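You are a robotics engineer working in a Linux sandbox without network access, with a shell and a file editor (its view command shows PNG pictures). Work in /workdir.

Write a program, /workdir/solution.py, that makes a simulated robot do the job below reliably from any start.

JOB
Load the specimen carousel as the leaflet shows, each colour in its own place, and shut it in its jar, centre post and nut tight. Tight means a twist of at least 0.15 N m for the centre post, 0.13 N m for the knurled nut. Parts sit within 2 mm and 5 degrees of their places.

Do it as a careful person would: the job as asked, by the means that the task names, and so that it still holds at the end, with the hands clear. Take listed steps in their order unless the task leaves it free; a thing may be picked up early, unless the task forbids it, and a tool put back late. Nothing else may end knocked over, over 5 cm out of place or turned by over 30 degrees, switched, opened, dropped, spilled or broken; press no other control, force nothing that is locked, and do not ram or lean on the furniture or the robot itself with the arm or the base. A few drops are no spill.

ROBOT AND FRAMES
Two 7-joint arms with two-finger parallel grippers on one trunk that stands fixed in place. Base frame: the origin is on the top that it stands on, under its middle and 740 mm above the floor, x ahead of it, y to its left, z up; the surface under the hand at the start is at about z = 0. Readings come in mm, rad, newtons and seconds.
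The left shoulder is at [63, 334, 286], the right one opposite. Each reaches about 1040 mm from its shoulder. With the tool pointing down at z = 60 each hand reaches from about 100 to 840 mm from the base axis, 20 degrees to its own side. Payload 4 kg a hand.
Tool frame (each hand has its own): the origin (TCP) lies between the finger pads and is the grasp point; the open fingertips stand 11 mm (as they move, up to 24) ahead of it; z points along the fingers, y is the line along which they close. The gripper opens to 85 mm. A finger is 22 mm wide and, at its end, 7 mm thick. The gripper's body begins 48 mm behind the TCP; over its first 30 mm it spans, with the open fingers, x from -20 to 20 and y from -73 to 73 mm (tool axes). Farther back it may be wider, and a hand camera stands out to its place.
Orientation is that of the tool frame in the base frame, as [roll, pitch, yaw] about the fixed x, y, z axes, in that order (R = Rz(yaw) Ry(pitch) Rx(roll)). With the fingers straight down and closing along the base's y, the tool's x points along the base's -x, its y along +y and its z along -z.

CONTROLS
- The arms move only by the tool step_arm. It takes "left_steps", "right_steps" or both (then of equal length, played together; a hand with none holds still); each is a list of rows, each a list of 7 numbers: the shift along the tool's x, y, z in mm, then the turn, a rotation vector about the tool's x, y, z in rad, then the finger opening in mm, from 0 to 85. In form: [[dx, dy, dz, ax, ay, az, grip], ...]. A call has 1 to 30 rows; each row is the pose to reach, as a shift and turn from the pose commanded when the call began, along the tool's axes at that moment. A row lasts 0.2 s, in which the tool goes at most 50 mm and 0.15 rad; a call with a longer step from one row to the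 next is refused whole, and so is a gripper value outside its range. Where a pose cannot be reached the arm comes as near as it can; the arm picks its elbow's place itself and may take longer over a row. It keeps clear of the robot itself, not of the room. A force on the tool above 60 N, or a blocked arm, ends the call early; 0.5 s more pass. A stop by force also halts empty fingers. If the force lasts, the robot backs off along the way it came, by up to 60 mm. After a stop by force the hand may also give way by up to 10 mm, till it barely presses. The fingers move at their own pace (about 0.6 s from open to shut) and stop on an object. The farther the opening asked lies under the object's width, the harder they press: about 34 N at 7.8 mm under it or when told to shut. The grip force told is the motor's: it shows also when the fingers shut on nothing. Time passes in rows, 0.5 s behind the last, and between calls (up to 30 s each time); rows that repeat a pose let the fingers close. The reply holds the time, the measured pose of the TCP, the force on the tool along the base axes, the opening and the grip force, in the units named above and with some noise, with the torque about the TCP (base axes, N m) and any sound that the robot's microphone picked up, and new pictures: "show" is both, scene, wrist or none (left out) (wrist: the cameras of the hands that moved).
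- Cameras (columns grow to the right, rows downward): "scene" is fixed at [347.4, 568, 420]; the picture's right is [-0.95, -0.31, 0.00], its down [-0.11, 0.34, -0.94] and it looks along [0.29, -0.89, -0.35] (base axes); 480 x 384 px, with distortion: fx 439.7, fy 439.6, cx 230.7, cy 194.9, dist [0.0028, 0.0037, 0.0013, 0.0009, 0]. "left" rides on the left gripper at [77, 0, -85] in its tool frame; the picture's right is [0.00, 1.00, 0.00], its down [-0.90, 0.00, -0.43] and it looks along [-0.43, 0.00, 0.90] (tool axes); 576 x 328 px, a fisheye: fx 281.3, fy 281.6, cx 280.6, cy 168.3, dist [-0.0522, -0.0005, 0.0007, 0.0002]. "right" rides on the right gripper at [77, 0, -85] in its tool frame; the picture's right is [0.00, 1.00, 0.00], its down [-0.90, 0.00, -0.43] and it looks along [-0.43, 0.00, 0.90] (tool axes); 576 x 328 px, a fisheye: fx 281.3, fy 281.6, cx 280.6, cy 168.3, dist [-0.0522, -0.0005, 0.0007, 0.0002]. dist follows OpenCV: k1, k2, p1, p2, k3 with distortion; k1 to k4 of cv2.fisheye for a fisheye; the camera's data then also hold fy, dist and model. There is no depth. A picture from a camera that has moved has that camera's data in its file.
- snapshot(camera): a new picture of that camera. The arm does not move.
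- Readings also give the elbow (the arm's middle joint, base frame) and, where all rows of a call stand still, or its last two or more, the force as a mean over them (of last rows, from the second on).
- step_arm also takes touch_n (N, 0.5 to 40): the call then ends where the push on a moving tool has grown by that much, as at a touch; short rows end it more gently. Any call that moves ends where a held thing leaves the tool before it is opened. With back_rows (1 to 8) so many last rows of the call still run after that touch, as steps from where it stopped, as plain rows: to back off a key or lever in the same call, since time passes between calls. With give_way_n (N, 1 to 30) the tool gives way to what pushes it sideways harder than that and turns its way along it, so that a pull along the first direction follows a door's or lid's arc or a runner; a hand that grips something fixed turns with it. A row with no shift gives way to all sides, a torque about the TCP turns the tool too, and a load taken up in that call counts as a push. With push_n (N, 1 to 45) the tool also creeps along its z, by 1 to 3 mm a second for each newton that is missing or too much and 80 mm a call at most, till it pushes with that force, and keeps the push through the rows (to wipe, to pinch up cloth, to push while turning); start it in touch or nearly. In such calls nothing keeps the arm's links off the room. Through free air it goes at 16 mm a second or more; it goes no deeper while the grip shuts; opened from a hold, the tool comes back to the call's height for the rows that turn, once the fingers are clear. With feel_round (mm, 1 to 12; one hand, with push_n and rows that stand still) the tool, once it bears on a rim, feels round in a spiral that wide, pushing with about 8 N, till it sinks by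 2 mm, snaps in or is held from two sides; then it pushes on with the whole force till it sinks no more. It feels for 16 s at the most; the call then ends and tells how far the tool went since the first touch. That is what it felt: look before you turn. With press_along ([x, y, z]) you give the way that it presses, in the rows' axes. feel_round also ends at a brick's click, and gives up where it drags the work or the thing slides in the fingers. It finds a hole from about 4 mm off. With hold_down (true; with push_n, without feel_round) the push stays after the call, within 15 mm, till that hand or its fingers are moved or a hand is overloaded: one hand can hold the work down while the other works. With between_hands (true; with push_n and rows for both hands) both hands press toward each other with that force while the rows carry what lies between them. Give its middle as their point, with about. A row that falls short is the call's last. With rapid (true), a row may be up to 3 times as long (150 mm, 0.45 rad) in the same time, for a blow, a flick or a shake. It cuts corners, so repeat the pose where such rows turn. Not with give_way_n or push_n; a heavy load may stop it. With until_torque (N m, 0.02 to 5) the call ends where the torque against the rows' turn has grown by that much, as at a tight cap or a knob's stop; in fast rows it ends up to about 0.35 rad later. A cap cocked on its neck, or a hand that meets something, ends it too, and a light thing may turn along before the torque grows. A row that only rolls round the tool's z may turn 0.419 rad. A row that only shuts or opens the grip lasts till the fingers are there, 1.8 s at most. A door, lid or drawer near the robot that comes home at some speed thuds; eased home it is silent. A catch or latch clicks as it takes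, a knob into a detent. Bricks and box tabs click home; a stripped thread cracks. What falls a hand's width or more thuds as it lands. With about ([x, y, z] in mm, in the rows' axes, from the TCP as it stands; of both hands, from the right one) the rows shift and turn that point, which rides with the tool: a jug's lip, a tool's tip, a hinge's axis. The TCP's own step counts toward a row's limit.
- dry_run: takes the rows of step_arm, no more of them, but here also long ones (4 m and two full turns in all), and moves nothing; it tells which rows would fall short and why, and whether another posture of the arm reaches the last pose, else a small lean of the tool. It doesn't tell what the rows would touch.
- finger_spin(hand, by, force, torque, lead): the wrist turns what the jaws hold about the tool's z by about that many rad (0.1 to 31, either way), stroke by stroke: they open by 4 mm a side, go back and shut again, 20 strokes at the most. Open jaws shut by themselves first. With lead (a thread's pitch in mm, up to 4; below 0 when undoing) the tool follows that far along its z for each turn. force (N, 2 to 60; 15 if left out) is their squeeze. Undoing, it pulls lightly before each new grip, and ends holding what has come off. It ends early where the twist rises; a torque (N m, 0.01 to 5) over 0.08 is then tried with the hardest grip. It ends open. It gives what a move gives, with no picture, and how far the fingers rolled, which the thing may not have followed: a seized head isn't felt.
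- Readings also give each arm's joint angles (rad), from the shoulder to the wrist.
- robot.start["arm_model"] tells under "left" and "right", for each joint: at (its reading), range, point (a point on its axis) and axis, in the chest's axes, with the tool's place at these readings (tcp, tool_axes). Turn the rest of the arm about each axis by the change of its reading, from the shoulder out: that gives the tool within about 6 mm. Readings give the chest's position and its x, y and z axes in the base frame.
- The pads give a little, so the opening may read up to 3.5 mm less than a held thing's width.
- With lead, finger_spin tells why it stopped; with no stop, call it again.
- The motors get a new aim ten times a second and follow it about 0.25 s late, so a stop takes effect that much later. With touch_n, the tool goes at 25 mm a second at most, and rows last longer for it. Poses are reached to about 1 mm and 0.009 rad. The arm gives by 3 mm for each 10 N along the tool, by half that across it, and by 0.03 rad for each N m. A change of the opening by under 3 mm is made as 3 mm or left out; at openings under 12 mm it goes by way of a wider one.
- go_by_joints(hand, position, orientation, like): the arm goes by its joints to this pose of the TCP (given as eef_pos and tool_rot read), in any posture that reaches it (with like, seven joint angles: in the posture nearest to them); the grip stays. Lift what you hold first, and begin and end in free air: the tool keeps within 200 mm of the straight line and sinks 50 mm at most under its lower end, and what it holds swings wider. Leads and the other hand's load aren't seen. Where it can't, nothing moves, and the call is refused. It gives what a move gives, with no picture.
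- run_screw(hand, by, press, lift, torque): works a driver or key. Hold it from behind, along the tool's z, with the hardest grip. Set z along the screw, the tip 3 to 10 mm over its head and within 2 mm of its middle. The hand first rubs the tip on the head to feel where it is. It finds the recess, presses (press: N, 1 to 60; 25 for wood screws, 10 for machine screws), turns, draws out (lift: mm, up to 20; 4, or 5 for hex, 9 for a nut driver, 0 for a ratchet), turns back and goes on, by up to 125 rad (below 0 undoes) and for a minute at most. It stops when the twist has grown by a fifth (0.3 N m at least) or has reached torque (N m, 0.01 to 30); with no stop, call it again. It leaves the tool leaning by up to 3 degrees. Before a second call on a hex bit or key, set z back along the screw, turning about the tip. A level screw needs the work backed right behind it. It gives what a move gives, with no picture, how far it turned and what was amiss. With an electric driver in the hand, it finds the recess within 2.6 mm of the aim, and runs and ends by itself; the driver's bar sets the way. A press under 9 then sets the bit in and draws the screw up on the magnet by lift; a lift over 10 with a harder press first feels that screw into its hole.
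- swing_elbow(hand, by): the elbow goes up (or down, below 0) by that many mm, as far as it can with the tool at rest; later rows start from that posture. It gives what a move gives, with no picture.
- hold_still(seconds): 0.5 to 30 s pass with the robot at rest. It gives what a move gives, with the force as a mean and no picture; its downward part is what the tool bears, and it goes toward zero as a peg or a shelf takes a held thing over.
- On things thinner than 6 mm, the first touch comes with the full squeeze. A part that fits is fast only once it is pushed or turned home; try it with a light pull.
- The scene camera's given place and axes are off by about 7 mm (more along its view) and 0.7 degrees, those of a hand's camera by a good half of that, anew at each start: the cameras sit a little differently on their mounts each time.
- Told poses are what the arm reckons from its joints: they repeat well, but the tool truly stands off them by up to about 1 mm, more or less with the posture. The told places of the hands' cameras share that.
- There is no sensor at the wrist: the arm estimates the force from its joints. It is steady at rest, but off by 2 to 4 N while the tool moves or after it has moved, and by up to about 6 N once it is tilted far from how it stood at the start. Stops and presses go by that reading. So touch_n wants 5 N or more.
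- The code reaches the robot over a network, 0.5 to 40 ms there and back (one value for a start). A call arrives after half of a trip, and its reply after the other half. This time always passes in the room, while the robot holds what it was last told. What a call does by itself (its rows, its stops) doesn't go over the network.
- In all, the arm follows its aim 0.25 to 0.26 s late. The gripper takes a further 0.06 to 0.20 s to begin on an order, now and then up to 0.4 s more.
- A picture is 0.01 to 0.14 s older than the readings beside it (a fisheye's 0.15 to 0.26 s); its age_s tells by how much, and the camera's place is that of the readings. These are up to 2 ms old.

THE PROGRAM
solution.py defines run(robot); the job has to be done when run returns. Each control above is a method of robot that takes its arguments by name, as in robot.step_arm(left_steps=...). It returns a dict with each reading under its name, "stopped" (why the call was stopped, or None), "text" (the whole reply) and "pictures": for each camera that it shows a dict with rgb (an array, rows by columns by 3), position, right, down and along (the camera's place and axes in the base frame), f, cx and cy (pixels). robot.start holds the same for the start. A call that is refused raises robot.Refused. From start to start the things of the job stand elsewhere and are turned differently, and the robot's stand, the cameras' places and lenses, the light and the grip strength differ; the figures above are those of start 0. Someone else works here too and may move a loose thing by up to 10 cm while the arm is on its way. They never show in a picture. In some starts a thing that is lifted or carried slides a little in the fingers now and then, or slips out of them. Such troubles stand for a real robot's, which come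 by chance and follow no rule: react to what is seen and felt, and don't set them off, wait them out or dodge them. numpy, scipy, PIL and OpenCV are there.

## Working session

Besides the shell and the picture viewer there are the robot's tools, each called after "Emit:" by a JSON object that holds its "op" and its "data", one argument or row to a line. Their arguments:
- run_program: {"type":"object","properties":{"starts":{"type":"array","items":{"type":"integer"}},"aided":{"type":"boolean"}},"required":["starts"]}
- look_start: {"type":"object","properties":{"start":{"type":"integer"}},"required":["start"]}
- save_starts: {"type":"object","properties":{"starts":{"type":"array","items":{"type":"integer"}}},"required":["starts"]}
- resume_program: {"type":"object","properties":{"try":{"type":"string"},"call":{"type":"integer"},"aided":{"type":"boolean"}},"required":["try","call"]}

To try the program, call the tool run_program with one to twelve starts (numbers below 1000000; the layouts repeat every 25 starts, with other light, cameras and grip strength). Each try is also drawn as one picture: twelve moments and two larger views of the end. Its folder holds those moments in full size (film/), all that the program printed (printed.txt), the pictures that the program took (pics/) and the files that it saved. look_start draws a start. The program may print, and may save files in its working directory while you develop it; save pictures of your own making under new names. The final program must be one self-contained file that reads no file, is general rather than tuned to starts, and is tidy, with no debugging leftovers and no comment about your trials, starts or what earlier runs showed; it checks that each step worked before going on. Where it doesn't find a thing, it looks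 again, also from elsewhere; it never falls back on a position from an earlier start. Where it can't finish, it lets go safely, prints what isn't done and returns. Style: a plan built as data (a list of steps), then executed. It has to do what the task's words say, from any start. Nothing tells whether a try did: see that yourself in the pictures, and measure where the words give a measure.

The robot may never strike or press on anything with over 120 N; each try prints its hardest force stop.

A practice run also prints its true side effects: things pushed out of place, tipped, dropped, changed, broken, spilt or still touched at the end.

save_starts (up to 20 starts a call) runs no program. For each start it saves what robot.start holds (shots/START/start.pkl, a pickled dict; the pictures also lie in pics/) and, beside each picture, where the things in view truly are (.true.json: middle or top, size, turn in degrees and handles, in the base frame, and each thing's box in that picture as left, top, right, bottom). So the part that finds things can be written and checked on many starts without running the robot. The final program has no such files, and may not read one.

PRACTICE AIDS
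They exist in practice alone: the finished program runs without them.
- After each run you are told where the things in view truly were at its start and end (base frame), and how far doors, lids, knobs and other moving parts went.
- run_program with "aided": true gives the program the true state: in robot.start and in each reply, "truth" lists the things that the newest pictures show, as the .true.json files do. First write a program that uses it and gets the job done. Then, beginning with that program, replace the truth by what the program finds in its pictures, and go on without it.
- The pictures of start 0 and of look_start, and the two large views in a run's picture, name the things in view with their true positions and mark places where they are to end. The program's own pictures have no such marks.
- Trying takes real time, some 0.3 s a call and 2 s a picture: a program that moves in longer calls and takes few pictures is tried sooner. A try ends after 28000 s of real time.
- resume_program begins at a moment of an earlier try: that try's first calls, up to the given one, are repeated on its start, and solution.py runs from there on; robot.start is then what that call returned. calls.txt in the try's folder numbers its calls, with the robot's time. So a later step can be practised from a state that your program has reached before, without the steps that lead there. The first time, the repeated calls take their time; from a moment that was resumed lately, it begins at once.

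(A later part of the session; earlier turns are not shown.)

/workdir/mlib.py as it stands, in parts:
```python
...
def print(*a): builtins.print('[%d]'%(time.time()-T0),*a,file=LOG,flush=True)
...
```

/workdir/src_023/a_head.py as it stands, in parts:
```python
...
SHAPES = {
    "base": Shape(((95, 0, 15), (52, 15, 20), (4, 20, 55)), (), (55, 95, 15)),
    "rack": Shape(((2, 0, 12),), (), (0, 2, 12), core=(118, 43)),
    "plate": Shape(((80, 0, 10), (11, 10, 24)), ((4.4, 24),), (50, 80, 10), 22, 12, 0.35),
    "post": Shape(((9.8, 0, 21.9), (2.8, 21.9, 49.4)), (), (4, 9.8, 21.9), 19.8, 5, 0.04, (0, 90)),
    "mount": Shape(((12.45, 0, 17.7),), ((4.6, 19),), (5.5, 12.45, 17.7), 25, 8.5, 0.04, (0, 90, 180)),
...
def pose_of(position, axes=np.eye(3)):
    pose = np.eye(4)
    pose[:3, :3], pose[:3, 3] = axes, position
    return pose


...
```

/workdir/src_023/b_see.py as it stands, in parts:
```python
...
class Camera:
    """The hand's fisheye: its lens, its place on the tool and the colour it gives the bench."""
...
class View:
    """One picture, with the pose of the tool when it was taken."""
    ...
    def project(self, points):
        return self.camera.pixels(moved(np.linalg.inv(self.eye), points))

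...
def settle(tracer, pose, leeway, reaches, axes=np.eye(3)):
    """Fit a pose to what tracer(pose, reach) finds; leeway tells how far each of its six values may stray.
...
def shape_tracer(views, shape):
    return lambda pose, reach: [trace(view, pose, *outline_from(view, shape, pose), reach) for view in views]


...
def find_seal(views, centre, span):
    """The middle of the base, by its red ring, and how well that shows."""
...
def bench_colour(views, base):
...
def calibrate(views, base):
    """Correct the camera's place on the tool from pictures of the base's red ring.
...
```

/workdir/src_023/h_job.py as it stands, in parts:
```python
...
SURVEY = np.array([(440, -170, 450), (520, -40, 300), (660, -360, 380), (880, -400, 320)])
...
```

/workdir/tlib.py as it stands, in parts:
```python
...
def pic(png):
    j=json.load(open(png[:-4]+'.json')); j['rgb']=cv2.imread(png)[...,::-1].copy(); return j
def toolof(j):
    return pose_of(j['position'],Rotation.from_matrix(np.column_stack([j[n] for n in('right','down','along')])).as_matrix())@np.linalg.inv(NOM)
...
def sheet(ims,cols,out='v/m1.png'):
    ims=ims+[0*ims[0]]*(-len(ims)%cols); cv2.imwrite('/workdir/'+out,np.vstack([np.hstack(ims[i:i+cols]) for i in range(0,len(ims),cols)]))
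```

Emit:
{"op": "run_program", "data": {
  "starts": [552,559,560,561,562,563,564,565,566,567,568,569]
}}

```text
start 552: the program ran to its end; ended at 799 s after 203 calls; force stops 0; side effects: none; picture: runs/023_start552/film.png
truly, at the start (base frame, mm): jar base middle [557.0, -357.0, 28.0], turned 145.0 degrees; carousel plate middle [321.0, -126.0, 12.0], turned 146.0 degrees; small mount middle [828.0, -425.0, 10.0], turned 123.0 degrees; grounding collar middle [895.0, -505.0, 5.0], turned 119.0 degrees; small mount middle [783.0, -398.0, 10.0], turned 113.0 degrees; grounding collar middle [750.0, -318.0, 5.0], turned 131.0 degrees; small mount middle [927.0, -389.0, 10.0], turned 119.0 degrees; grounding collar middle [755.0, -229.0, 5.0], turned 112.0 degrees; pin stub middle [485.0, -68.0, 13.0], turned 132.0 degrees; pin stub middle [521.0, -36.0, 13.0], turned 132.0 degrees; pin stub middle [421.0, 3.0, 13.0], turned 132.0 degrees; pin stub middle [456.0, 35.0, 13.0], turned 132.0 degrees; pin stub middle [585.0, -107.0, 13.0], turned 132.0 degrees; pin stub middle [517.0, -104.0, 13.0], turned 132.0 degrees; pin stub middle [488.0, 0.0, 13.0], turned 132.0 degrees; pin stub middle [453.0, -32.0, 13.0], turned 132.0 degrees
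truly, at the end (base frame, mm): jar base middle [557.0, -357.0, 28.0], turned 145.0 degrees; carousel plate middle [556.0, -357.0, 32.0], turned 145.0 degrees; small mount middle [537.0, -385.0, 33.0], turned 136.0 degrees; grounding collar middle [591.0, -360.0, 39.0], turned 101.0 degrees; small mount middle [591.0, -360.0, 33.0], turned 116.0 degrees; grounding collar middle [538.0, -385.0, 39.0], turned 167.0 degrees; small mount middle [542.0, -326.0, 33.0], turned 24.0 degrees; grounding collar middle [542.0, -326.0, 39.0], turned 65.0 degrees; pin stub middle [519.0, -411.0, 31.0], turned 150.0 degrees; pin stub middle [494.0, -379.0, 31.0], turned 94.0 degrees; pin stub middle [494.0, -338.0, 31.0], turned 88.0 degrees; pin stub middle [517.0, -304.0, 31.0], turned 62.0 degrees; pin stub middle [555.0, -291.0, 31.0], turned 151.0 degrees; pin stub middle [594.0, -303.0, 31.0], turned 106.0 degrees; pin stub middle [619.0, -335.0, 31.0], turned 104.0 degrees; pin stub middle [620.0, -376.0, 31.0], turned 80.0 degrees
screw the knurled nut tight: the knurled nut slipped out of the fingers
The carousel is loaded and shut in its jar.

start 559: the program ran to its end; ended at 906 s after 204 calls; force stops 0; side effects: none; picture: runs/023_start559/film.png
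truly, at the start (base frame, mm): jar base middle [538.0, -330.0, 28.0], turned 140.0 degrees; carousel plate middle [364.0, -158.0, 12.0], turned 162.0 degrees; small mount middle [766.0, -290.0, 10.0], turned 162.0 degrees; grounding collar middle [923.0, -427.0, 5.0], turned 133.0 degrees; small mount middle [812.0, -345.0, 10.0], turned 130.0 degrees; grounding collar middle [901.0, -361.0, 5.0], turned 137.0 degrees; small mount middle [847.0, -390.0, 10.0], turned 159.0 degrees; grounding collar middle [696.0, -370.0, 5.0], turned 114.0 degrees; pin stub middle [504.0, -75.0, 13.0], turned 131.0 degrees; pin stub middle [540.0, -44.0, 13.0], turned 131.0 degrees; pin stub middle [441.0, -3.0, 13.0], turned 131.0 degrees; pin stub middle [477.0, 29.0, 13.0], turned 131.0 degrees; pin stub middle [603.0, -116.0, 13.0], turned 131.0 degrees; pin stub middle [535.0, -111.0, 13.0], turned 131.0 degrees; pin stub middle [508.0, -7.0, 13.0], turned 131.0 degrees; pin stub middle [472.0, -39.0, 13.0], turned 131.0 degrees
truly, at the end (base frame, mm): jar base middle [537.0, -330.0, 28.0], turned 140.0 degrees; carousel plate middle [537.0, -330.0, 32.0], turned 139.0 degrees; small mount middle [515.0, -356.0, 33.0], turned 175.0 degrees; grounding collar middle [515.0, -356.0, 39.0], turned 155.0 degrees; small mount middle [571.0, -336.0, 33.0], turned 140.0 degrees; grounding collar middle [571.0, -336.0, 39.0], turned 137.0 degrees; small mount middle [526.0, -298.0, 33.0], turned 117.0 degrees; grounding collar middle [526.0, -298.0, 39.0], turned 71.0 degrees; pin stub middle [495.0, -381.0, 31.0], turned 144.0 degrees; pin stub middle [473.0, -345.0, 31.0], turned 98.0 degrees; pin stub middle [477.0, -305.0, 31.0], turned 94.0 degrees; pin stub middle [503.0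, -274.0, 31.0], turned 57.0 degrees; pin stub middle [543.0, -264.0, 31.0], turned 147.0 degrees; pin stub middle [580.0, -281.0, 31.0], turned 102.0 degrees; pin stub middle [602.0, -315.0, 31.0], turned 106.0 degrees; pin stub middle [598.0, -356.0, 31.0], turned 63.0 degrees
The carousel is loaded and shut in its jar.

start 560: the program ran to its end; ended at 802 s after 201 calls; force stops 0; side effects: none; picture: runs/023_start560/film.png
truly, at the start (base frame, mm): jar base middle [590.0, -345.0, 28.0], turned 130.0 degrees; carousel plate middle [311.0, -128.0, 12.0], turned 160.0 degrees; small mount middle [795.0, -422.0, 10.0], turned 135.0 degrees; grounding collar middle [920.0, -423.0, 5.0], turned 132.0 degrees; small mount middle [738.0, -389.0, 10.0], turned 170.0 degrees; grounding collar middle [868.0, -350.0, 5.0], turned 131.0 degrees; small mount middle [833.0, -468.0, 10.0], turned 153.0 degrees; grounding collar middle [800.0, -294.0, 5.0], turned 170.0 degrees; pin stub middle [508.0, -94.0, 13.0], turned 137.0 degrees; pin stub middle [541.0, -59.0, 13.0], turned 137.0 degrees; pin stub middle [438.0, -29.0, 13.0], turned 137.0 degrees; pin stub middle [470.0, 6.0, 13.0], turned 137.0 degrees; pin stub middle [612.0, -124.0, 13.0], turned 137.0 degrees; pin stub middle [544.0, -127.0, 13.0], turned 137.0 degrees; pin stub middle [506.0, -26.0, 13.0], turned 137.0 degrees; pin stub middle [473.0, -62.0, 13.0], turned 137.0 degrees
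truly, at the end (base frame, mm): jar base middle [590.0, -345.0, 28.0], turned 130.0 degrees; carousel plate middle [590.0, -344.0, 32.0], turned 130.0 degrees; small mount middle [565.0, -367.0, 33.0], turned 159.0 degrees; grounding collar middle [623.0, -356.0, 39.0], turned 135.0 degrees; small mount middle [623.0, -356.0, 33.0], turned 172.0 degrees; grounding collar middle [565.0, -367.0, 39.0], turned 149.0 degrees; small mount middle [584.0, -311.0, 33.0], turned 86.0 degrees; grounding collar middle [584.0, -311.0, 39.0], turned 119.0 degrees; pin stub middle [540.0, -387.0, 31.0], turned 143.0 degrees; pin stub middle [525.0, -349.0, 31.0], turned 105.0 degrees; pin stub middle [534.0, -309.0, 31.0], turned 101.0 degrees; pin stub middle [565.0, -283.0, 31.0], turned 53.0 degrees; pin stub middle [606.0, -280.0, 31.0], turned 142.0 degrees; pin stub middle [640.0, -302.0, 31.0], turned 118.0 degrees; pin stub middle [656.0, -340.0, 31.0], turned 102.0 degrees; pin stub middle [646.0, -379.0, 31.0], turned 79.0 degrees
The carousel is loaded and shut in its jar.

start 561: the program ran to its end; ended at 825 s after 211 calls; force stops 0; side effects: none; picture: runs/023_start561/film.png
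truly, at the start (base frame, mm): jar base middle [585.0, -356.0, 28.0], turned 130.0 degrees; carousel plate middle [353.0, -162.0, 12.0], turned -169.0 degrees; small mount middle [817.0, -421.0, 10.0], turned 136.0 degrees; grounding collar middle [915.0, -413.0, 5.0], turned 153.0 degrees; small mount middle [707.0, -272.0, 10.0], turned 155.0 degrees; grounding collar middle [870.0, -344.0, 5.0], turned 109.0 degrees; small mount middle [857.0, -479.0, 10.0], turned 126.0 degrees; grounding collar middle [831.0, -294.0, 5.0], turned 134.0 degrees; pin stub middle [529.0, -81.0, 13.0], turned 140.0 degrees; pin stub middle [559.0, -44.0, 13.0], turned 140.0 degrees; pin stub middle [455.0, -19.0, 13.0], turned 140.0 degrees; pin stub middle [485.0, 17.0, 13.0], turned 140.0 degrees; pin stub middle [633.0, -105.0, 13.0], turned 140.0 degrees; pin stub middle [566.0, -111.0, 13.0], turned 140.0 degrees; pin stub middle [522.0, -13.0, 13.0], turned 140.0 degrees; pin stub middle [492.0, -50.0, 13.0], turned 140.0 degrees
truly, at the end (base frame, mm): jar base middle [585.0, -356.0, 28.0], turned 130.0 degrees; carousel plate middle [585.0, -356.0, 32.0], turned 130.0 degrees; small mount middle [559.0, -378.0, 33.0], turned 137.0 degrees; grounding collar middle [617.0, -368.0, 39.0], turned 155.0 degrees; small mount middle [618.0, -368.0, 33.0], turned 146.0 degrees; grounding collar middle [580.0, -323.0, 39.0], turned 41.0 degrees; small mount middle [580.0, -322.0, 33.0], turned 18.0 degrees; grounding collar middle [560.0, -378.0, 39.0], turned 147.0 degrees; pin stub middle [535.0, -398.0, 31.0], turned 144.0 degrees; pin stub middle [520.0, -360.0, 31.0], turned 107.0 degrees; pin stub middle [530.0, -321.0, 31.0], turned 103.0 degrees; pin stub middle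 [561.0, -294.0, 31.0], turned 55.0 degrees; pin stub middle [601.0, -292.0, 31.0], turned 143.0 degrees; pin stub middle [636.0, -313.0, 31.0], turned 118.0 degrees; pin stub middle [651.0, -351.0, 31.0], turned 104.0 degrees; pin stub middle [641.0, -391.0, 31.0], turned 75.0 degrees
put the black mount's collar in its place: the black mount's collar slipped out of the fingers
The carousel is loaded and shut in its jar.

start 562: the program ran to its end; ended at 943 s after 239 calls; force stops 0; side effects: none; picture: runs/023_start562/film.png
truly, at the start (base frame, mm): jar base middle [576.0, -335.0, 28.0], turned 140.0 degrees; carousel plate middle [291.0, -153.0, 12.0], turned 132.0 degrees; small mount middle [807.0, -415.0, 10.0], turned 151.0 degrees; grounding collar middle [920.0, -419.0, 5.0], turned 154.0 degrees; small mount middle [756.0, -254.0, 10.0], turned 161.0 degrees; grounding collar middle [875.0, -353.0, 5.0], turned 145.0 degrees; small mount middle [868.0, -452.0, 10.0], turned 120.0 degrees; grounding collar middle [814.0, -293.0, 5.0], turned 104.0 degrees; pin stub middle [472.0, -47.0, 13.0], turned 140.0 degrees; pin stub middle [503.0, -10.0, 13.0], turned 140.0 degrees; pin stub middle [399.0, 15.0, 13.0], turned 140.0 degrees; pin stub middle [430.0, 52.0, 13.0], turned 140.0 degrees; pin stub middle [576.0, -73.0, 13.0], turned 140.0 degrees; pin stub middle [508.0, -78.0, 13.0], turned 140.0 degrees; pin stub middle [466.0, 21.0, 13.0], turned 140.0 degrees; pin stub middle [435.0, -16.0, 13.0], turned 140.0 degrees
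truly, at the end (base frame, mm): jar base middle [576.0, -335.0, 28.0], turned 140.0 degrees; carousel plate middle [577.0, -334.0, 32.0], turned 141.0 degrees; small mount middle [555.0, -360.0, 33.0], turned 153.0 degrees; grounding collar middle [611.0, -340.0, 39.0], turned 160.0 degrees; small mount middle [611.0, -340.0, 33.0], turned 154.0 degrees; grounding collar middle [565.0, -303.0, 39.0], turned 93.0 degrees; small mount middle [565.0, -303.0, 33.0], turned 82.0 degrees; grounding collar middle [555.0, -361.0, 39.0], turned 129.0 degrees; pin stub middle [535.0, -385.0, 31.0], turned 149.0 degrees; pin stub middle [513.0, -351.0, 31.0], turned 102.0 degrees; pin stub middle [516.0, -310.0, 31.0], turned 101.0 degrees; pin stub middle [541.0, -278.0, 31.0], turned 61.0 degrees; pin stub middle [581.0, -269.0, 31.0], turned 168.0 degrees; pin stub middle [619.0, -283.0, 31.0], turned 115.0 degrees; pin stub middle [641.0, -317.0, 31.0], turned 144.0 degrees; pin stub middle [638.0, -358.0, 31.0], turned 78.0 degrees
put the green stub in its place: the green stub slipped out of the fingers
The carousel is loaded and shut in its jar.

start 563: the program ran to its end; ended at 757 s after 184 calls; force stops 0; side effects: none; picture: runs/023_start563/film.png
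truly, at the start (base frame, mm): jar base middle [570.0, -380.0, 28.0], turned 146.0 degrees; carousel plate middle [350.0, -147.0, 12.0], turned 155.0 degrees; small mount middle [852.0, -366.0, 10.0], turned 97.0 degrees; grounding collar middle [945.0, -434.0, 5.0], turned 95.0 degrees; small mount middle [718.0, -274.0, 10.0], turned 157.0 degrees; grounding collar middle [761.0, -301.0, 5.0], turned 140.0 degrees; small mount middle [866.0, -501.0, 10.0], turned 139.0 degrees; grounding collar middle [742.0, -213.0, 5.0], turned 161.0 degrees; pin stub middle [494.0, -82.0, 13.0], turned 132.0 degrees; pin stub middle [530.0, -50.0, 13.0], turned 132.0 degrees; pin stub middle [430.0, -11.0, 13.0], turned 132.0 degrees; pin stub middle [465.0, 21.0, 13.0], turned 132.0 degrees; pin stub middle [595.0, -121.0, 13.0], turned 132.0 degrees; pin stub middle [527.0, -118.0, 13.0], turned 132.0 degrees; pin stub middle [498.0, -15.0, 13.0], turned 132.0 degrees; pin stub middle [462.0, -47.0, 13.0], turned 132.0 degrees
truly, at the end (base frame, mm): jar base middle [570.0, -380.0, 28.0], turned 145.0 degrees; carousel plate middle [569.0, -380.0, 32.0], turned 145.0 degrees; small mount middle [551.0, -408.0, 33.0], turned 132.0 degrees; grounding collar middle [604.0, -383.0, 39.0], turned 106.0 degrees; small mount middle [604.0, -383.0, 33.0], turned 146.0 degrees; grounding collar middle [551.0, -409.0, 39.0], turned 168.0 degrees; small mount middle [555.0, -350.0, 33.0], turned 120.0 degrees; grounding collar middle [556.0, -350.0, 39.0], turned 119.0 degrees; pin stub middle [532.0, -435.0, 31.0], turned 150.0 degrees; pin stub middle [507.0, -403.0, 31.0], turned 92.0 degrees; pin stub middle [507.0, -361.0, 31.0], turned 87.0 degrees; pin stub middle [530.0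, -328.0, 31.0], turned 62.0 degrees; pin stub middle [568.0, -314.0, 31.0], turned 153.0 degrees; pin stub middle [607.0, -326.0, 31.0], turned 107.0 degrees; pin stub middle [632.0, -359.0, 31.0], turned 114.0 degrees; pin stub middle [633.0, -400.0, 31.0], turned 80.0 degrees
The carousel is loaded and shut in its jar.

start 564: the program ran to its end; ended at 773 s after 195 calls; force stops 0; side effects: none; picture: runs/023_start564/film.png
truly, at the start (base frame, mm): jar base middle [576.0, -322.0, 28.0], turned 135.0 degrees; carousel plate middle [324.0, -134.0, 12.0], turned 167.0 degrees; small mount middle [736.0, -392.0, 10.0], turned 126.0 degrees; grounding collar middle [930.0, -473.0, 5.0], turned 146.0 degrees; small mount middle [655.0, -431.0, 10.0], turned 109.0 degrees; grounding collar middle [877.0, -351.0, 5.0], turned 154.0 degrees; small mount middle [902.0, -430.0, 10.0], turned 128.0 degrees; grounding collar middle [788.0, -271.0, 5.0], turned 118.0 degrees; pin stub middle [466.0, -40.0, 13.0], turned 133.0 degrees; pin stub middle [501.0, -8.0, 13.0], turned 133.0 degrees; pin stub middle [400.0, 30.0, 13.0], turned 133.0 degrees; pin stub middle [435.0, 63.0, 13.0], turned 133.0 degrees; pin stub middle [566.0, -78.0, 13.0], turned 133.0 degrees; pin stub middle [498.0, -75.0, 13.0], turned 133.0 degrees; pin stub middle [468.0, 28.0, 13.0], turned 133.0 degrees; pin stub middle [433.0, -5.0, 13.0], turned 133.0 degrees
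truly, at the end (base frame, mm): jar base middle [576.0, -322.0, 28.0], turned 135.0 degrees; carousel plate middle [576.0, -321.0, 32.0], turned 135.0 degrees; small mount middle [552.0, -346.0, 33.0], turned 149.0 degrees; grounding collar middle [553.0, -346.0, 39.0], turned 164.0 degrees; small mount middle [609.0, -330.0, 33.0], turned 119.0 degrees; grounding collar middle [610.0, -330.0, 39.0], turned 156.0 degrees; small mount middle [567.0, -288.0, 33.0], turned 100.0 degrees; grounding collar middle [567.0, -288.0, 39.0], turned 67.0 degrees; pin stub middle [529.0, -368.0, 31.0], turned 133.0 degrees; pin stub middle [511.0, -332.0, 31.0], turned 97.0 degrees; pin stub middle [517.0, -292.0, 31.0], turned 91.0 degrees; pin stub middle [546.0, -262.0, 31.0], turned 45.0 degrees; pin stub middle [587.0, -256.0, 31.0], turned 134.0 degrees; pin stub middle [622.0, -275.0, 31.0], turned 108.0 degrees; pin stub middle [641.0, -311.0, 31.0], turned 93.0 degrees; pin stub middle [635.0, -352.0, 31.0], turned 59.0 degrees
The carousel is loaded and shut in its jar.

start 565: the program ran to its end; ended at 791 s after 201 calls; force stops 0; side effects: none; picture: runs/023_start565/film.png
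truly, at the start (base frame, mm): jar base middle [538.0, -352.0, 28.0], turned 128.0 degrees; carousel plate middle [330.0, -151.0, 12.0], turned 131.0 degrees; small mount middle [843.0, -398.0, 10.0], turned 129.0 degrees; grounding collar middle [921.0, -480.0, 5.0], turned 115.0 degrees; small mount middle [692.0, -402.0, 10.0], turned 152.0 degrees; grounding collar middle [865.0, -347.0, 5.0], turned 155.0 degrees; small mount middle [918.0, -398.0, 10.0], turned 128.0 degrees; grounding collar middle [757.0, -277.0, 5.0], turned 140.0 degrees; pin stub middle [439.0, -39.0, 13.0], turned 115.0 degrees; pin stub middle [482.0, -19.0, 13.0], turned 115.0 degrees; pin stub middle [398.0, 48.0, 13.0], turned 115.0 degrees; pin stub middle [441.0, 68.0, 13.0], turned 115.0 degrees; pin stub middle [523.0, -105.0, 13.0], turned 115.0 degrees; pin stub middle [459.0, -83.0, 13.0], turned 115.0 degrees; pin stub middle [462.0, 25.0, 13.0], turned 115.0 degrees; pin stub middle [418.0, 4.0, 13.0], turned 115.0 degrees
truly, at the end (base frame, mm): jar base middle [538.0, -351.0, 28.0], turned 128.0 degrees; carousel plate middle [538.0, -351.0, 32.0], turned 128.0 degrees; small mount middle [511.0, -372.0, 33.0], turned 148.0 degrees; grounding collar middle [533.0, -318.0, 39.0], turned 97.0 degrees; small mount middle [570.0, -364.0, 33.0], turned 155.0 degrees; grounding collar middle [570.0, -364.0, 39.0], turned 153.0 degrees; small mount middle [533.0, -318.0, 33.0], turned 74.0 degrees; grounding collar middle [512.0, -372.0, 39.0], turned 150.0 degrees; pin stub middle [486.0, -392.0, 31.0], turned 110.0 degrees; pin stub middle [472.0, -353.0, 31.0], turned 76.0 degrees; pin stub middle [484.0, -314.0, 31.0], turned 69.0 degrees; pin stub middle [515.0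, -289.0, 31.0], turned 24.0 degrees; pin stub middle [556.0, -288.0, 31.0], turned 114.0 degrees; pin stub middle [590.0, -311.0, 31.0], turned 86.0 degrees; pin stub middle [604.0, -349.0, 31.0], turned 72.0 degrees; pin stub middle [593.0, -388.0, 31.0], turned 37.0 degrees
The carousel is loaded and shut in its jar.

start 566: the program ran to its end; ended at 1159 s after 268 calls; force stops 0; side effects: none; picture: runs/023_start566/film.png
truly, at the start (base frame, mm): jar base middle [586.0, -350.0, 28.0], turned 140.0 degrees; carousel plate middle [319.0, -130.0, 12.0], turned 160.0 degrees; small mount middle [825.0, -423.0, 10.0], turned 147.0 degrees; grounding collar middle [941.0, -411.0, 5.0], turned 125.0 degrees; small mount middle [778.0, -275.0, 10.0], turned 132.0 degrees; grounding collar middle [861.0, -364.0, 5.0], turned 151.0 degrees; small mount middle [872.0, -457.0, 10.0], turned 160.0 degrees; grounding collar middle [817.0, -319.0, 5.0], turned 135.0 degrees; pin stub middle [533.0, -80.0, 13.0], turned 142.0 degrees; pin stub middle [562.0, -42.0, 13.0], turned 142.0 degrees; pin stub middle [456.0, -21.0, 13.0], turned 142.0 degrees; pin stub middle [486.0, 17.0, 13.0], turned 142.0 degrees; pin stub middle [638.0, -100.0, 13.0], turned 142.0 degrees; pin stub middle [571.0, -109.0, 13.0], turned 142.0 degrees; pin stub middle [524.0, -12.0, 13.0], turned 142.0 degrees; pin stub middle [494.0, -50.0, 13.0], turned 142.0 degrees
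truly, at the end (base frame, mm): jar base middle [586.0, -350.0, 28.0], turned 140.0 degrees; carousel plate middle [586.0, -349.0, 32.0], turned 140.0 degrees; small mount middle [564.0, -376.0, 33.0], turned -180.0 degrees; grounding collar middle [564.0, -376.0, 39.0], turned 99.0 degrees; small mount middle [619.0, -355.0, 33.0], turned 125.0 degrees; grounding collar middle [619.0, -355.0, 39.0], turned 151.0 degrees; small mount middle [574.0, -317.0, 33.0], turned 130.0 degrees; grounding collar middle [574.0, -317.0, 39.0], turned 96.0 degrees; pin stub middle [544.0, -400.0, 31.0], turned 157.0 degrees; pin stub middle [522.0, -365.0, 31.0], turned 109.0 degrees; pin stub middle [525.0, -325.0, 31.0], turned 104.0 degrees; pin stub middle [551.0, -293.0, 31.0], turned -66.0 degrees; pin stub middle [591.0, -283.0, 31.0], turned 157.0 degrees; pin stub middle [628.0, -299.0, 31.0], turned 113.0 degrees; pin stub middle [650.0, -334.0, 31.0], turned 117.0 degrees; pin stub middle [647.0, -374.0, 31.0], turned 85.0 degrees
put the black stub in its place: the black stub slipped out of the fingers
The carousel is loaded and shut in its jar.

start 567: the program ran to its end; ended at 771 s after 193 calls; force stops 0; side effects: none; picture: runs/023_start567/film.png
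truly, at the start (base frame, mm): jar base middle [582.0, -377.0, 28.0], turned 144.0 degrees; carousel plate middle [368.0, -176.0, 12.0], turned 157.0 degrees; small mount middle [822.0, -286.0, 10.0], turned 148.0 degrees; grounding collar middle [942.0, -460.0, 5.0], turned 128.0 degrees; small mount middle [703.0, -292.0, 10.0], turned 139.0 degrees; grounding collar middle [863.0, -354.0, 5.0], turned 127.0 degrees; small mount middle [911.0, -423.0, 10.0], turned 137.0 degrees; grounding collar middle [754.0, -239.0, 5.0], turned 123.0 degrees; pin stub middle [498.0, -68.0, 13.0], turned 140.0 degrees; pin stub middle [529.0, -31.0, 13.0], turned 140.0 degrees; pin stub middle [424.0, -6.0, 13.0], turned 140.0 degrees; pin stub middle [455.0, 31.0, 13.0], turned 140.0 degrees; pin stub middle [602.0, -93.0, 13.0], turned 140.0 degrees; pin stub middle [534.0, -99.0, 13.0], turned 140.0 degrees; pin stub middle [492.0, 0.0, 13.0], turned 140.0 degrees; pin stub middle [461.0, -37.0, 13.0], turned 140.0 degrees
truly, at the end (base frame, mm): jar base middle [582.0, -378.0, 28.0], turned 144.0 degrees; carousel plate middle [582.0, -378.0, 32.0], turned 144.0 degrees; small mount middle [563.0, -405.0, 33.0], turned 177.0 degrees; grounding collar middle [563.0, -405.0, 39.0], turned 98.0 degrees; small mount middle [617.0, -381.0, 33.0], turned 131.0 degrees; grounding collar middle [569.0, -347.0, 39.0], turned 87.0 degrees; small mount middle [569.0, -347.0, 33.0], turned 111.0 degrees; grounding collar middle [617.0, -382.0, 39.0], turned 110.0 degrees; pin stub middle [544.0, -431.0, 31.0], turned 157.0 degrees; pin stub middle [520.0, -398.0, 31.0], turned 99.0 degrees; pin stub middle [520.0, -357.0, 31.0], turned 94.0 degrees; pin stub middle [544.0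, -325.0, 31.0], turned 68.0 degrees; pin stub middle [583.0, -312.0, 31.0], turned 158.0 degrees; pin stub middle [621.0, -325.0, 31.0], turned 114.0 degrees; pin stub middle [646.0, -357.0, 31.0], turned 110.0 degrees; pin stub middle [645.0, -398.0, 31.0], turned 86.0 degrees
The carousel is loaded and shut in its jar.

start 568: the program ran to its end; ended at 869 s after 221 calls; force stops 0; side effects: none; picture: runs/023_start568/film.png
truly, at the start (base frame, mm): jar base middle [528.0, -326.0, 28.0], turned 131.0 degrees; carousel plate middle [349.0, -160.0, 12.0], turned 170.0 degrees; small mount middle [839.0, -417.0, 10.0], turned 138.0 degrees; grounding collar middle [904.0, -425.0, 5.0], turned 120.0 degrees; small mount middle [742.0, -338.0, 10.0], turned 136.0 degrees; grounding collar middle [860.0, -365.0, 5.0], turned 112.0 degrees; small mount middle [862.0, -551.0, 10.0], turned 150.0 degrees; grounding collar middle [794.0, -302.0, 5.0], turned 108.0 degrees; pin stub middle [509.0, -39.0, 13.0], turned 132.0 degrees; pin stub middle [544.0, -6.0, 13.0], turned 132.0 degrees; pin stub middle [444.0, 32.0, 13.0], turned 132.0 degrees; pin stub middle [479.0, 65.0, 13.0], turned 132.0 degrees; pin stub middle [609.0, -77.0, 13.0], turned 132.0 degrees; pin stub middle [541.0, -74.0, 13.0], turned 132.0 degrees; pin stub middle [512.0, 29.0, 13.0], turned 132.0 degrees; pin stub middle [476.0, -3.0, 13.0], turned 132.0 degrees
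truly, at the end (base frame, mm): jar base middle [528.0, -326.0, 28.0], turned 131.0 degrees; carousel plate middle [528.0, -326.0, 32.0], turned 131.0 degrees; small mount middle [502.0, -349.0, 33.0], turned 175.0 degrees; grounding collar middle [502.0, -349.0, 39.0], turned 146.0 degrees; small mount middle [560.0, -337.0, 33.0], turned 106.0 degrees; grounding collar middle [561.0, -337.0, 39.0], turned 106.0 degrees; small mount middle [522.0, -293.0, 33.0], turned 140.0 degrees; grounding collar middle [522.0, -293.0, 39.0], turned 50.0 degrees; pin stub middle [478.0, -369.0, 31.0], turned 134.0 degrees; pin stub middle [462.0, -332.0, 31.0], turned 98.0 degrees; pin stub middle [472.0, -292.0, 31.0], turned 94.0 degrees; pin stub middle [502.0, -265.0, 31.0], turned 47.0 degrees; pin stub middle [543.0, -262.0, 31.0], turned 136.0 degrees; pin stub middle [578.0, -283.0, 31.0], turned 109.0 degrees; pin stub middle [594.0, -321.0, 31.0], turned 95.0 degrees; pin stub middle [584.0, -360.0, 31.0], turned 61.0 degrees
put the green mount in its place: the green mount slipped out of the fingers
put the red mount's collar in its place: the red mount's collar slipped out of the fingers
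The carousel is loaded and shut in its jar.

start 569: the program ran to its end; ended at 783 s after 193 calls; force stops 0; side effects: none; picture: runs/023_start569/film.png
truly, at the start (base frame, mm): jar base middle [572.0, -380.0, 28.0], turned 127.0 degrees; carousel plate middle [379.0, -192.0, 12.0], turned 164.0 degrees; small mount middle [810.0, -400.0, 10.0], turned 119.0 degrees; grounding collar middle [904.0, -529.0, 5.0], turned 146.0 degrees; small mount middle [708.0, -288.0, 10.0], turned 135.0 degrees; grounding collar middle [871.0, -337.0, 5.0], turned 138.0 degrees; small mount middle [869.0, -483.0, 10.0], turned 127.0 degrees; grounding collar middle [785.0, -302.0, 5.0], turned 145.0 degrees; pin stub middle [484.0, -60.0, 13.0], turned 127.0 degrees; pin stub middle [522.0, -31.0, 13.0], turned 127.0 degrees; pin stub middle [426.0, 17.0, 13.0], turned 127.0 degrees; pin stub middle [464.0, 46.0, 13.0], turned 127.0 degrees; pin stub middle [580.0, -107.0, 13.0], turned 127.0 degrees; pin stub middle [513.0, -98.0, 13.0], turned 127.0 degrees; pin stub middle [493.0, 8.0, 13.0], turned 127.0 degrees; pin stub middle [455.0, -21.0, 13.0], turned 127.0 degrees
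truly, at the end (base frame, mm): jar base middle [572.0, -380.0, 28.0], turned 127.0 degrees; carousel plate middle [571.0, -379.0, 32.0], turned 128.0 degrees; small mount middle [545.0, -401.0, 33.0], turned 95.0 degrees; grounding collar middle [602.0, -393.0, 39.0], turned 128.0 degrees; small mount middle [602.0, -393.0, 33.0], turned 129.0 degrees; grounding collar middle [545.0, -401.0, 39.0], turned 149.0 degrees; small mount middle [567.0, -346.0, 33.0], turned 61.0 degrees; grounding collar middle [566.0, -346.0, 39.0], turned 83.0 degrees; pin stub middle [519.0, -420.0, 31.0], turned 124.0 degrees; pin stub middle [506.0, -381.0, 31.0], turned 88.0 degrees; pin stub middle [517.0, -342.0, 31.0], turned 82.0 degrees; pin stub middle [549.0, -317.0, 31.0], turned 36.0 degrees; pin stub middle [590.0, -317.0, 31.0], turned 125.0 degrees; pin stub middle [624.0, -339.0, 31.0], turned 101.0 degrees; pin stub middle [638.0, -378.0, 31.0], turned 84.0 degrees; pin stub middle [626.0, -417.0, 31.0], turned 50.0 degrees
The carousel is loaded and shut in its jar.
```

```bash
cd /workdir; cmp solution.py final_v4.py && echo same; cat ends.py; echo ----; cat fin.py; echo ----; python3 ends.py 023; python3 fin.py 023
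```

```text
same
import cv2,glob,sys,numpy as np
from tlib import *
ims=[]
for d in sorted(glob.glob('runs/%s_*'%sys.argv[1])):
    F=sorted(glob.glob(d+'/pics/*_right.png'),key=lambda f:int(f.split('/')[-1].split('_')[0])); j=pic(F[-1]); cam=Camera(j,toolof(j)); v=View(cam,j['rgb'],toolof(j),40)
    c=v.project(np.array([[*toolof(j)[:2,3],40.]]))[0]; h=85
    im=cv2.warpAffine(j['rgb'][...,::-1].copy(),np.float32([[1,0,h-c[0]],[0,1,h-c[1]]]),(2*h,2*h)); im=cv2.resize(im,None,fx=2,fy=2,interpolation=cv2.INTER_CUBIC)
    cv2.putText(im,d.split('start')[1],(4,16),0,.6,(255,0,255),2); ims.append(im)
sheet(ims,4)
----
from tlib import *
# tool height at each picture taken just after a release over the base's axis (45 mm above the release)
for d in sorted(glob.glob('runs/%s_*'%sys.argv[1]+'')):
    F=sorted(glob.glob(d+'/pics/*_right.png'),key=lambda f:int(f.split('/')[-1].split('_')[0]))[1:]
    J=[pic(f) for f in F]; T=[toolof(j) for j in J]
    cam=Camera(J[0],T[0]); V=lambda i,w:View(cam,J[i]['rgb'],T[i],w)
    views=[V(i,85) for i in range(4)]; c,_=find_seal(views,SURVEY.mean(0),350); cam.grey=bench_colour(views,c)
    c,sh=calibrate([V(i,85) for i in range(7)],c)
    v=V(-2,40); nut=SHAPES['nut']; p=pose_of([*T[-2][:2,3],82])
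    p,s=settle(shape_tracer([v],nut),p,(3,3,4,0,0,0),(4,2,1.25))
    w=[V(-2,40),V(-1,40)]; q,s2=settle(shape_tracer(w,SHAPES['lid']),pose_of([*c[:2],16]),(3,3,4,.02,.02,0),(3,2,1.25))
    spins=sum('finger_spin' in l for l in open(d+'/calls.txt'))
    print(d[-3:],'nut off axis %.1f z %.1f (%.2f) | lid off axis %.1f z %.1f tilt %.1f (%.2f) | release z %.1f | spins %d'%(np.linalg.norm(p[:2,3]-c[:2]),p[2,3],s,np.linalg.norm(q[:2,3]-c[:2]),q[2,3],np.degrees(slope_of(q)),s2,T[-2][2,3]-45,spins))
----
552 nut off axis 1.1 z 82.0 (0.82) | lid off axis 0.9 z 15.1 tilt 1.1 (0.59) | release z 109.9 | spins 5
559 nut off axis 1.0 z 82.7 (0.86) | lid off axis 2.4 z 14.7 tilt 2.8 (0.49) | release z 114.0 | spins 7
560 nut off axis 0.6 z 82.6 (0.85) | lid off axis 0.2 z 14.1 tilt 0.9 (0.54) | release z 117.9 | spins 6
561 nut off axis 0.6 z 82.7 (0.87) | lid off axis 0.7 z 15.4 tilt 0.6 (0.59) | release z 112.2 | spins 5
562 nut off axis 0.9 z 83.1 (0.86) | lid off axis 1.4 z 14.6 tilt 1.8 (0.53) | release z 110.7 | spins 5
563 nut off axis 1.5 z 83.4 (0.81) | lid off axis 1.9 z 15.0 tilt 1.6 (0.48) | release z 112.1 | spins 5
564 nut off axis 0.6 z 81.9 (0.78) | lid off axis 1.0 z 14.5 tilt 1.6 (0.52) | release z 109.2 | spins 5
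565 nut off axis 1.5 z 82.0 (0.79) | lid off axis 1.4 z 14.6 tilt 1.0 (0.52) | release z 108.4 | spins 5
566 nut off axis 1.2 z 82.5 (0.78) | lid off axis 1.7 z 14.4 tilt 1.3 (0.50) | release z 112.2 | spins 7
567 nut off axis 0.9 z 81.8 (0.80) | lid off axis 2.1 z 13.6 tilt 2.4 (0.49) | release z 109.8 | spins 5
568 nut off axis 0.5 z 81.5 (0.75) | lid off axis 1.4 z 15.6 tilt 1.8 (0.46) | release z 111.2 | spins 5
569 nut off axis 0.2 z 82.1 (0.78) | lid off axis 0.8 z 13.6 tilt 1.5 (0.53) | release z 108.7 | spins 5
```

```bash
cd /workdir; ls runs/023_start560 runs/023_start560/film; for d in runs/023_*; do echo "$d: $(grep -c finger_spin $d/calls.txt) spins; $(tr '\n' '|' < $d/printed.txt | cut -c1-260)"; done
```

```text
runs/023_start560:
calls.txt
film
film.png
pics
printed.txt
solution.py

runs/023_start560/film:
00_0s.png
01_22s.png
02_66s.png
03_91s.png
04_215s.png
05_256s.png
06_300s.png
07_351s.png
08_417s.png
09_524s.png
10_655s.png
11_802s.png
runs/023_start552: 5 spins; screw the knurled nut tight: the knurled nut slipped out of the fingers|The carousel is loaded and shut in its jar.|
runs/023_start559: 7 spins; The carousel is loaded and shut in its jar.|
runs/023_start560: 6 spins; The carousel is loaded and shut in its jar.|
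runs/023_start561: 5 spins; put the black mount's collar in its place: the black mount's collar slipped out of the fingers|The carousel is loaded and shut in its jar.|
runs/023_start562: 5 spins; put the green stub in its place: the green stub slipped out of the fingers|The carousel is loaded and shut in its jar.|
runs/023_start563: 5 spins; The carousel is loaded and shut in its jar.|
runs/023_start564: 5 spins; The carousel is loaded and shut in its jar.|
runs/023_start565: 5 spins; The carousel is loaded and shut in its jar.|
runs/023_start566: 7 spins; put the black stub in its place: the black stub slipped out of the fingers|The carousel is loaded and shut in its jar.|
runs/023_start567: 5 spins; The carousel is loaded and shut in its jar.|
runs/023_start568: 5 spins; put the green mount in its place: the green mount slipped out of the fingers|put the red mount's collar in its place: the red mount's collar slipped out of the fingers|The carousel is loaded and shut in its jar.|
runs/023_start569: 5 spins; The carousel is loaded and shut in its jar.|
```

View /workdir/v/m1.png

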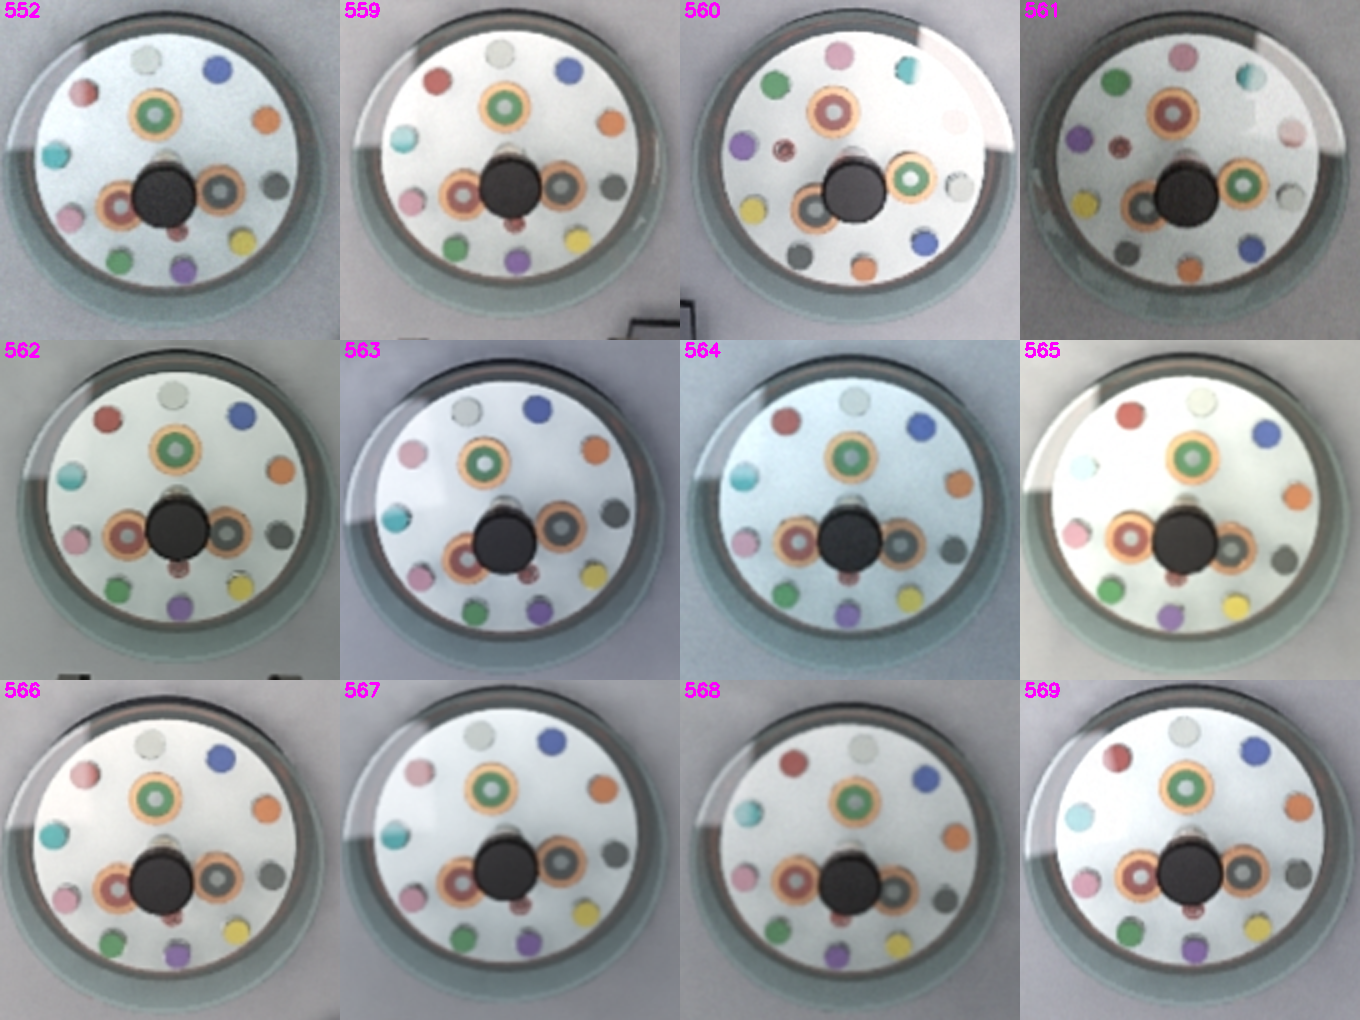

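View /workdir/runs/023_start566/film.png

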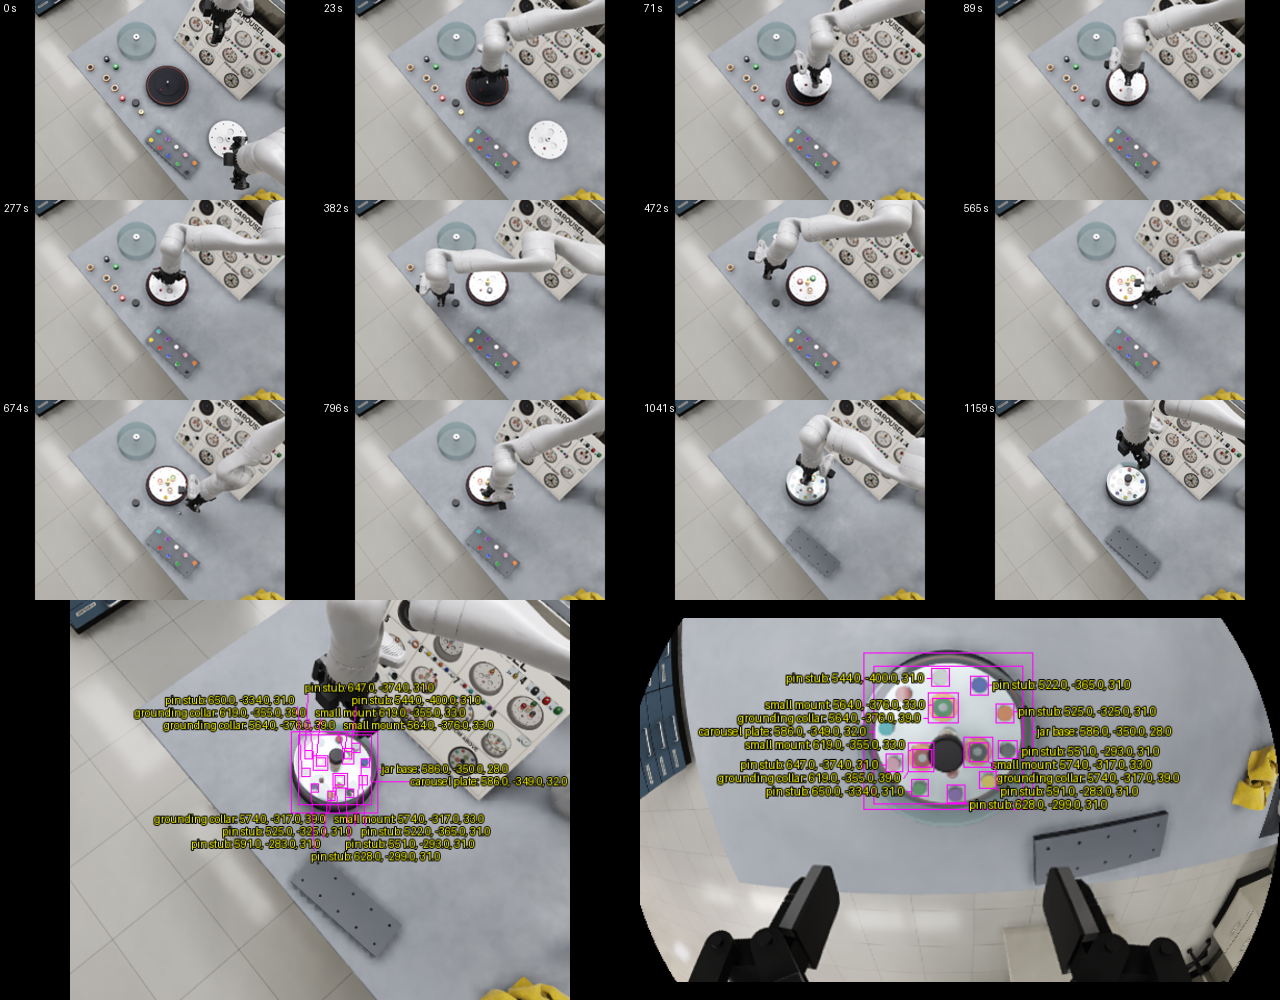

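```bash
cd /workdir; cat > lidchk.py <<'EOF'
from tlib import *
import cv2
ims=[]
for n in (559,567,563,560):
    d='runs/023_start%d'%n
    F=sorted(glob.glob(d+'/pics/*_right.png'),key=lambda f:int(f.split('/')[-1].split('_')[0]))[1:]
    J=[pic(f) for f in F]; T=[toolof(j) for j in J]
    cam=Camera(J[0],T[0]); V=lambda i,w:View(cam,J[i]['rgb'],T[i],w)
    views=[V(i,85) for i in range(4)]; c,_=find_seal(views,SURVEY.mean(0),350); cam.grey=bench_colour(views,c)
    c,sh=calibrate([V(i,85) for i in range(7)],c)
    w=[V(-2,40),V(-1,40)]
    out=[]
    for name,ws in (('both',w),('near',w[:1]),('far',w[1:])):
        q,s=settle(shape_tracer(ws,SHAPES['lid']),pose_of([*c[:2],16]),(3,3,0,0,0,0),(3,2,1.25))
        out.append('%s %s (%.2f)'%(name,(q[:2,3]-c[:2]).round(1),s))
    # the same fit on the lid where it stood flat on the bench shows how much tilt the fit invents
    print(n,'base',c[:2].round(1),'level lid minus base:',' | '.join(out))
    if n==560:
        near=[i for i in range(len(T)) if np.linalg.norm(T[i][:2,3]-c[:2])<80]
        for i in near[-7:-3]:
            v=V(i,40); p=v.project(np.array([[*c[:2],30.]]))[0]
            ims.append(cv2.putText(J[i]['rgb'][...,::-1].copy(),F[i].split('/')[-1],(4,16),0,.6,(255,0,255),2))
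sheet(ims,2)
EOF
timeout 300 python3 lidchk.py; grep -n '"lid"' src/a_head.py | cut -c1-220
```

```text
559 base [ 536.6 -330.2] level lid minus base: both [ 1.  -0.2] (0.46) | near [ 0.9 -0.8] (0.36) | far [1.  0.4] (0.60)
567 base [ 580.8 -376.9] level lid minus base: both [-0.1 -0. ] (0.35) | near [ 0.8 -0.6] (0.32) | far [0.1 0.6] (0.56)
563 base [ 570.1 -380.2] level lid minus base: both [0.4 0.1] (0.36) | near [-0.1  0.1] (0.37) | far [1.2 0.8] (0.58)
560 base [ 588.7 -344.7] level lid minus base: both [1.3 0.1] (0.49) | near [ 1.2 -0. ] (0.43) | far [2.  0.6] (0.55)
64:    "lid": Shape(((90, 0, 52), (14, 52, 66)), ((3.3, 66),), (4.5, 14, 66), 28, 54, 0.5),
```

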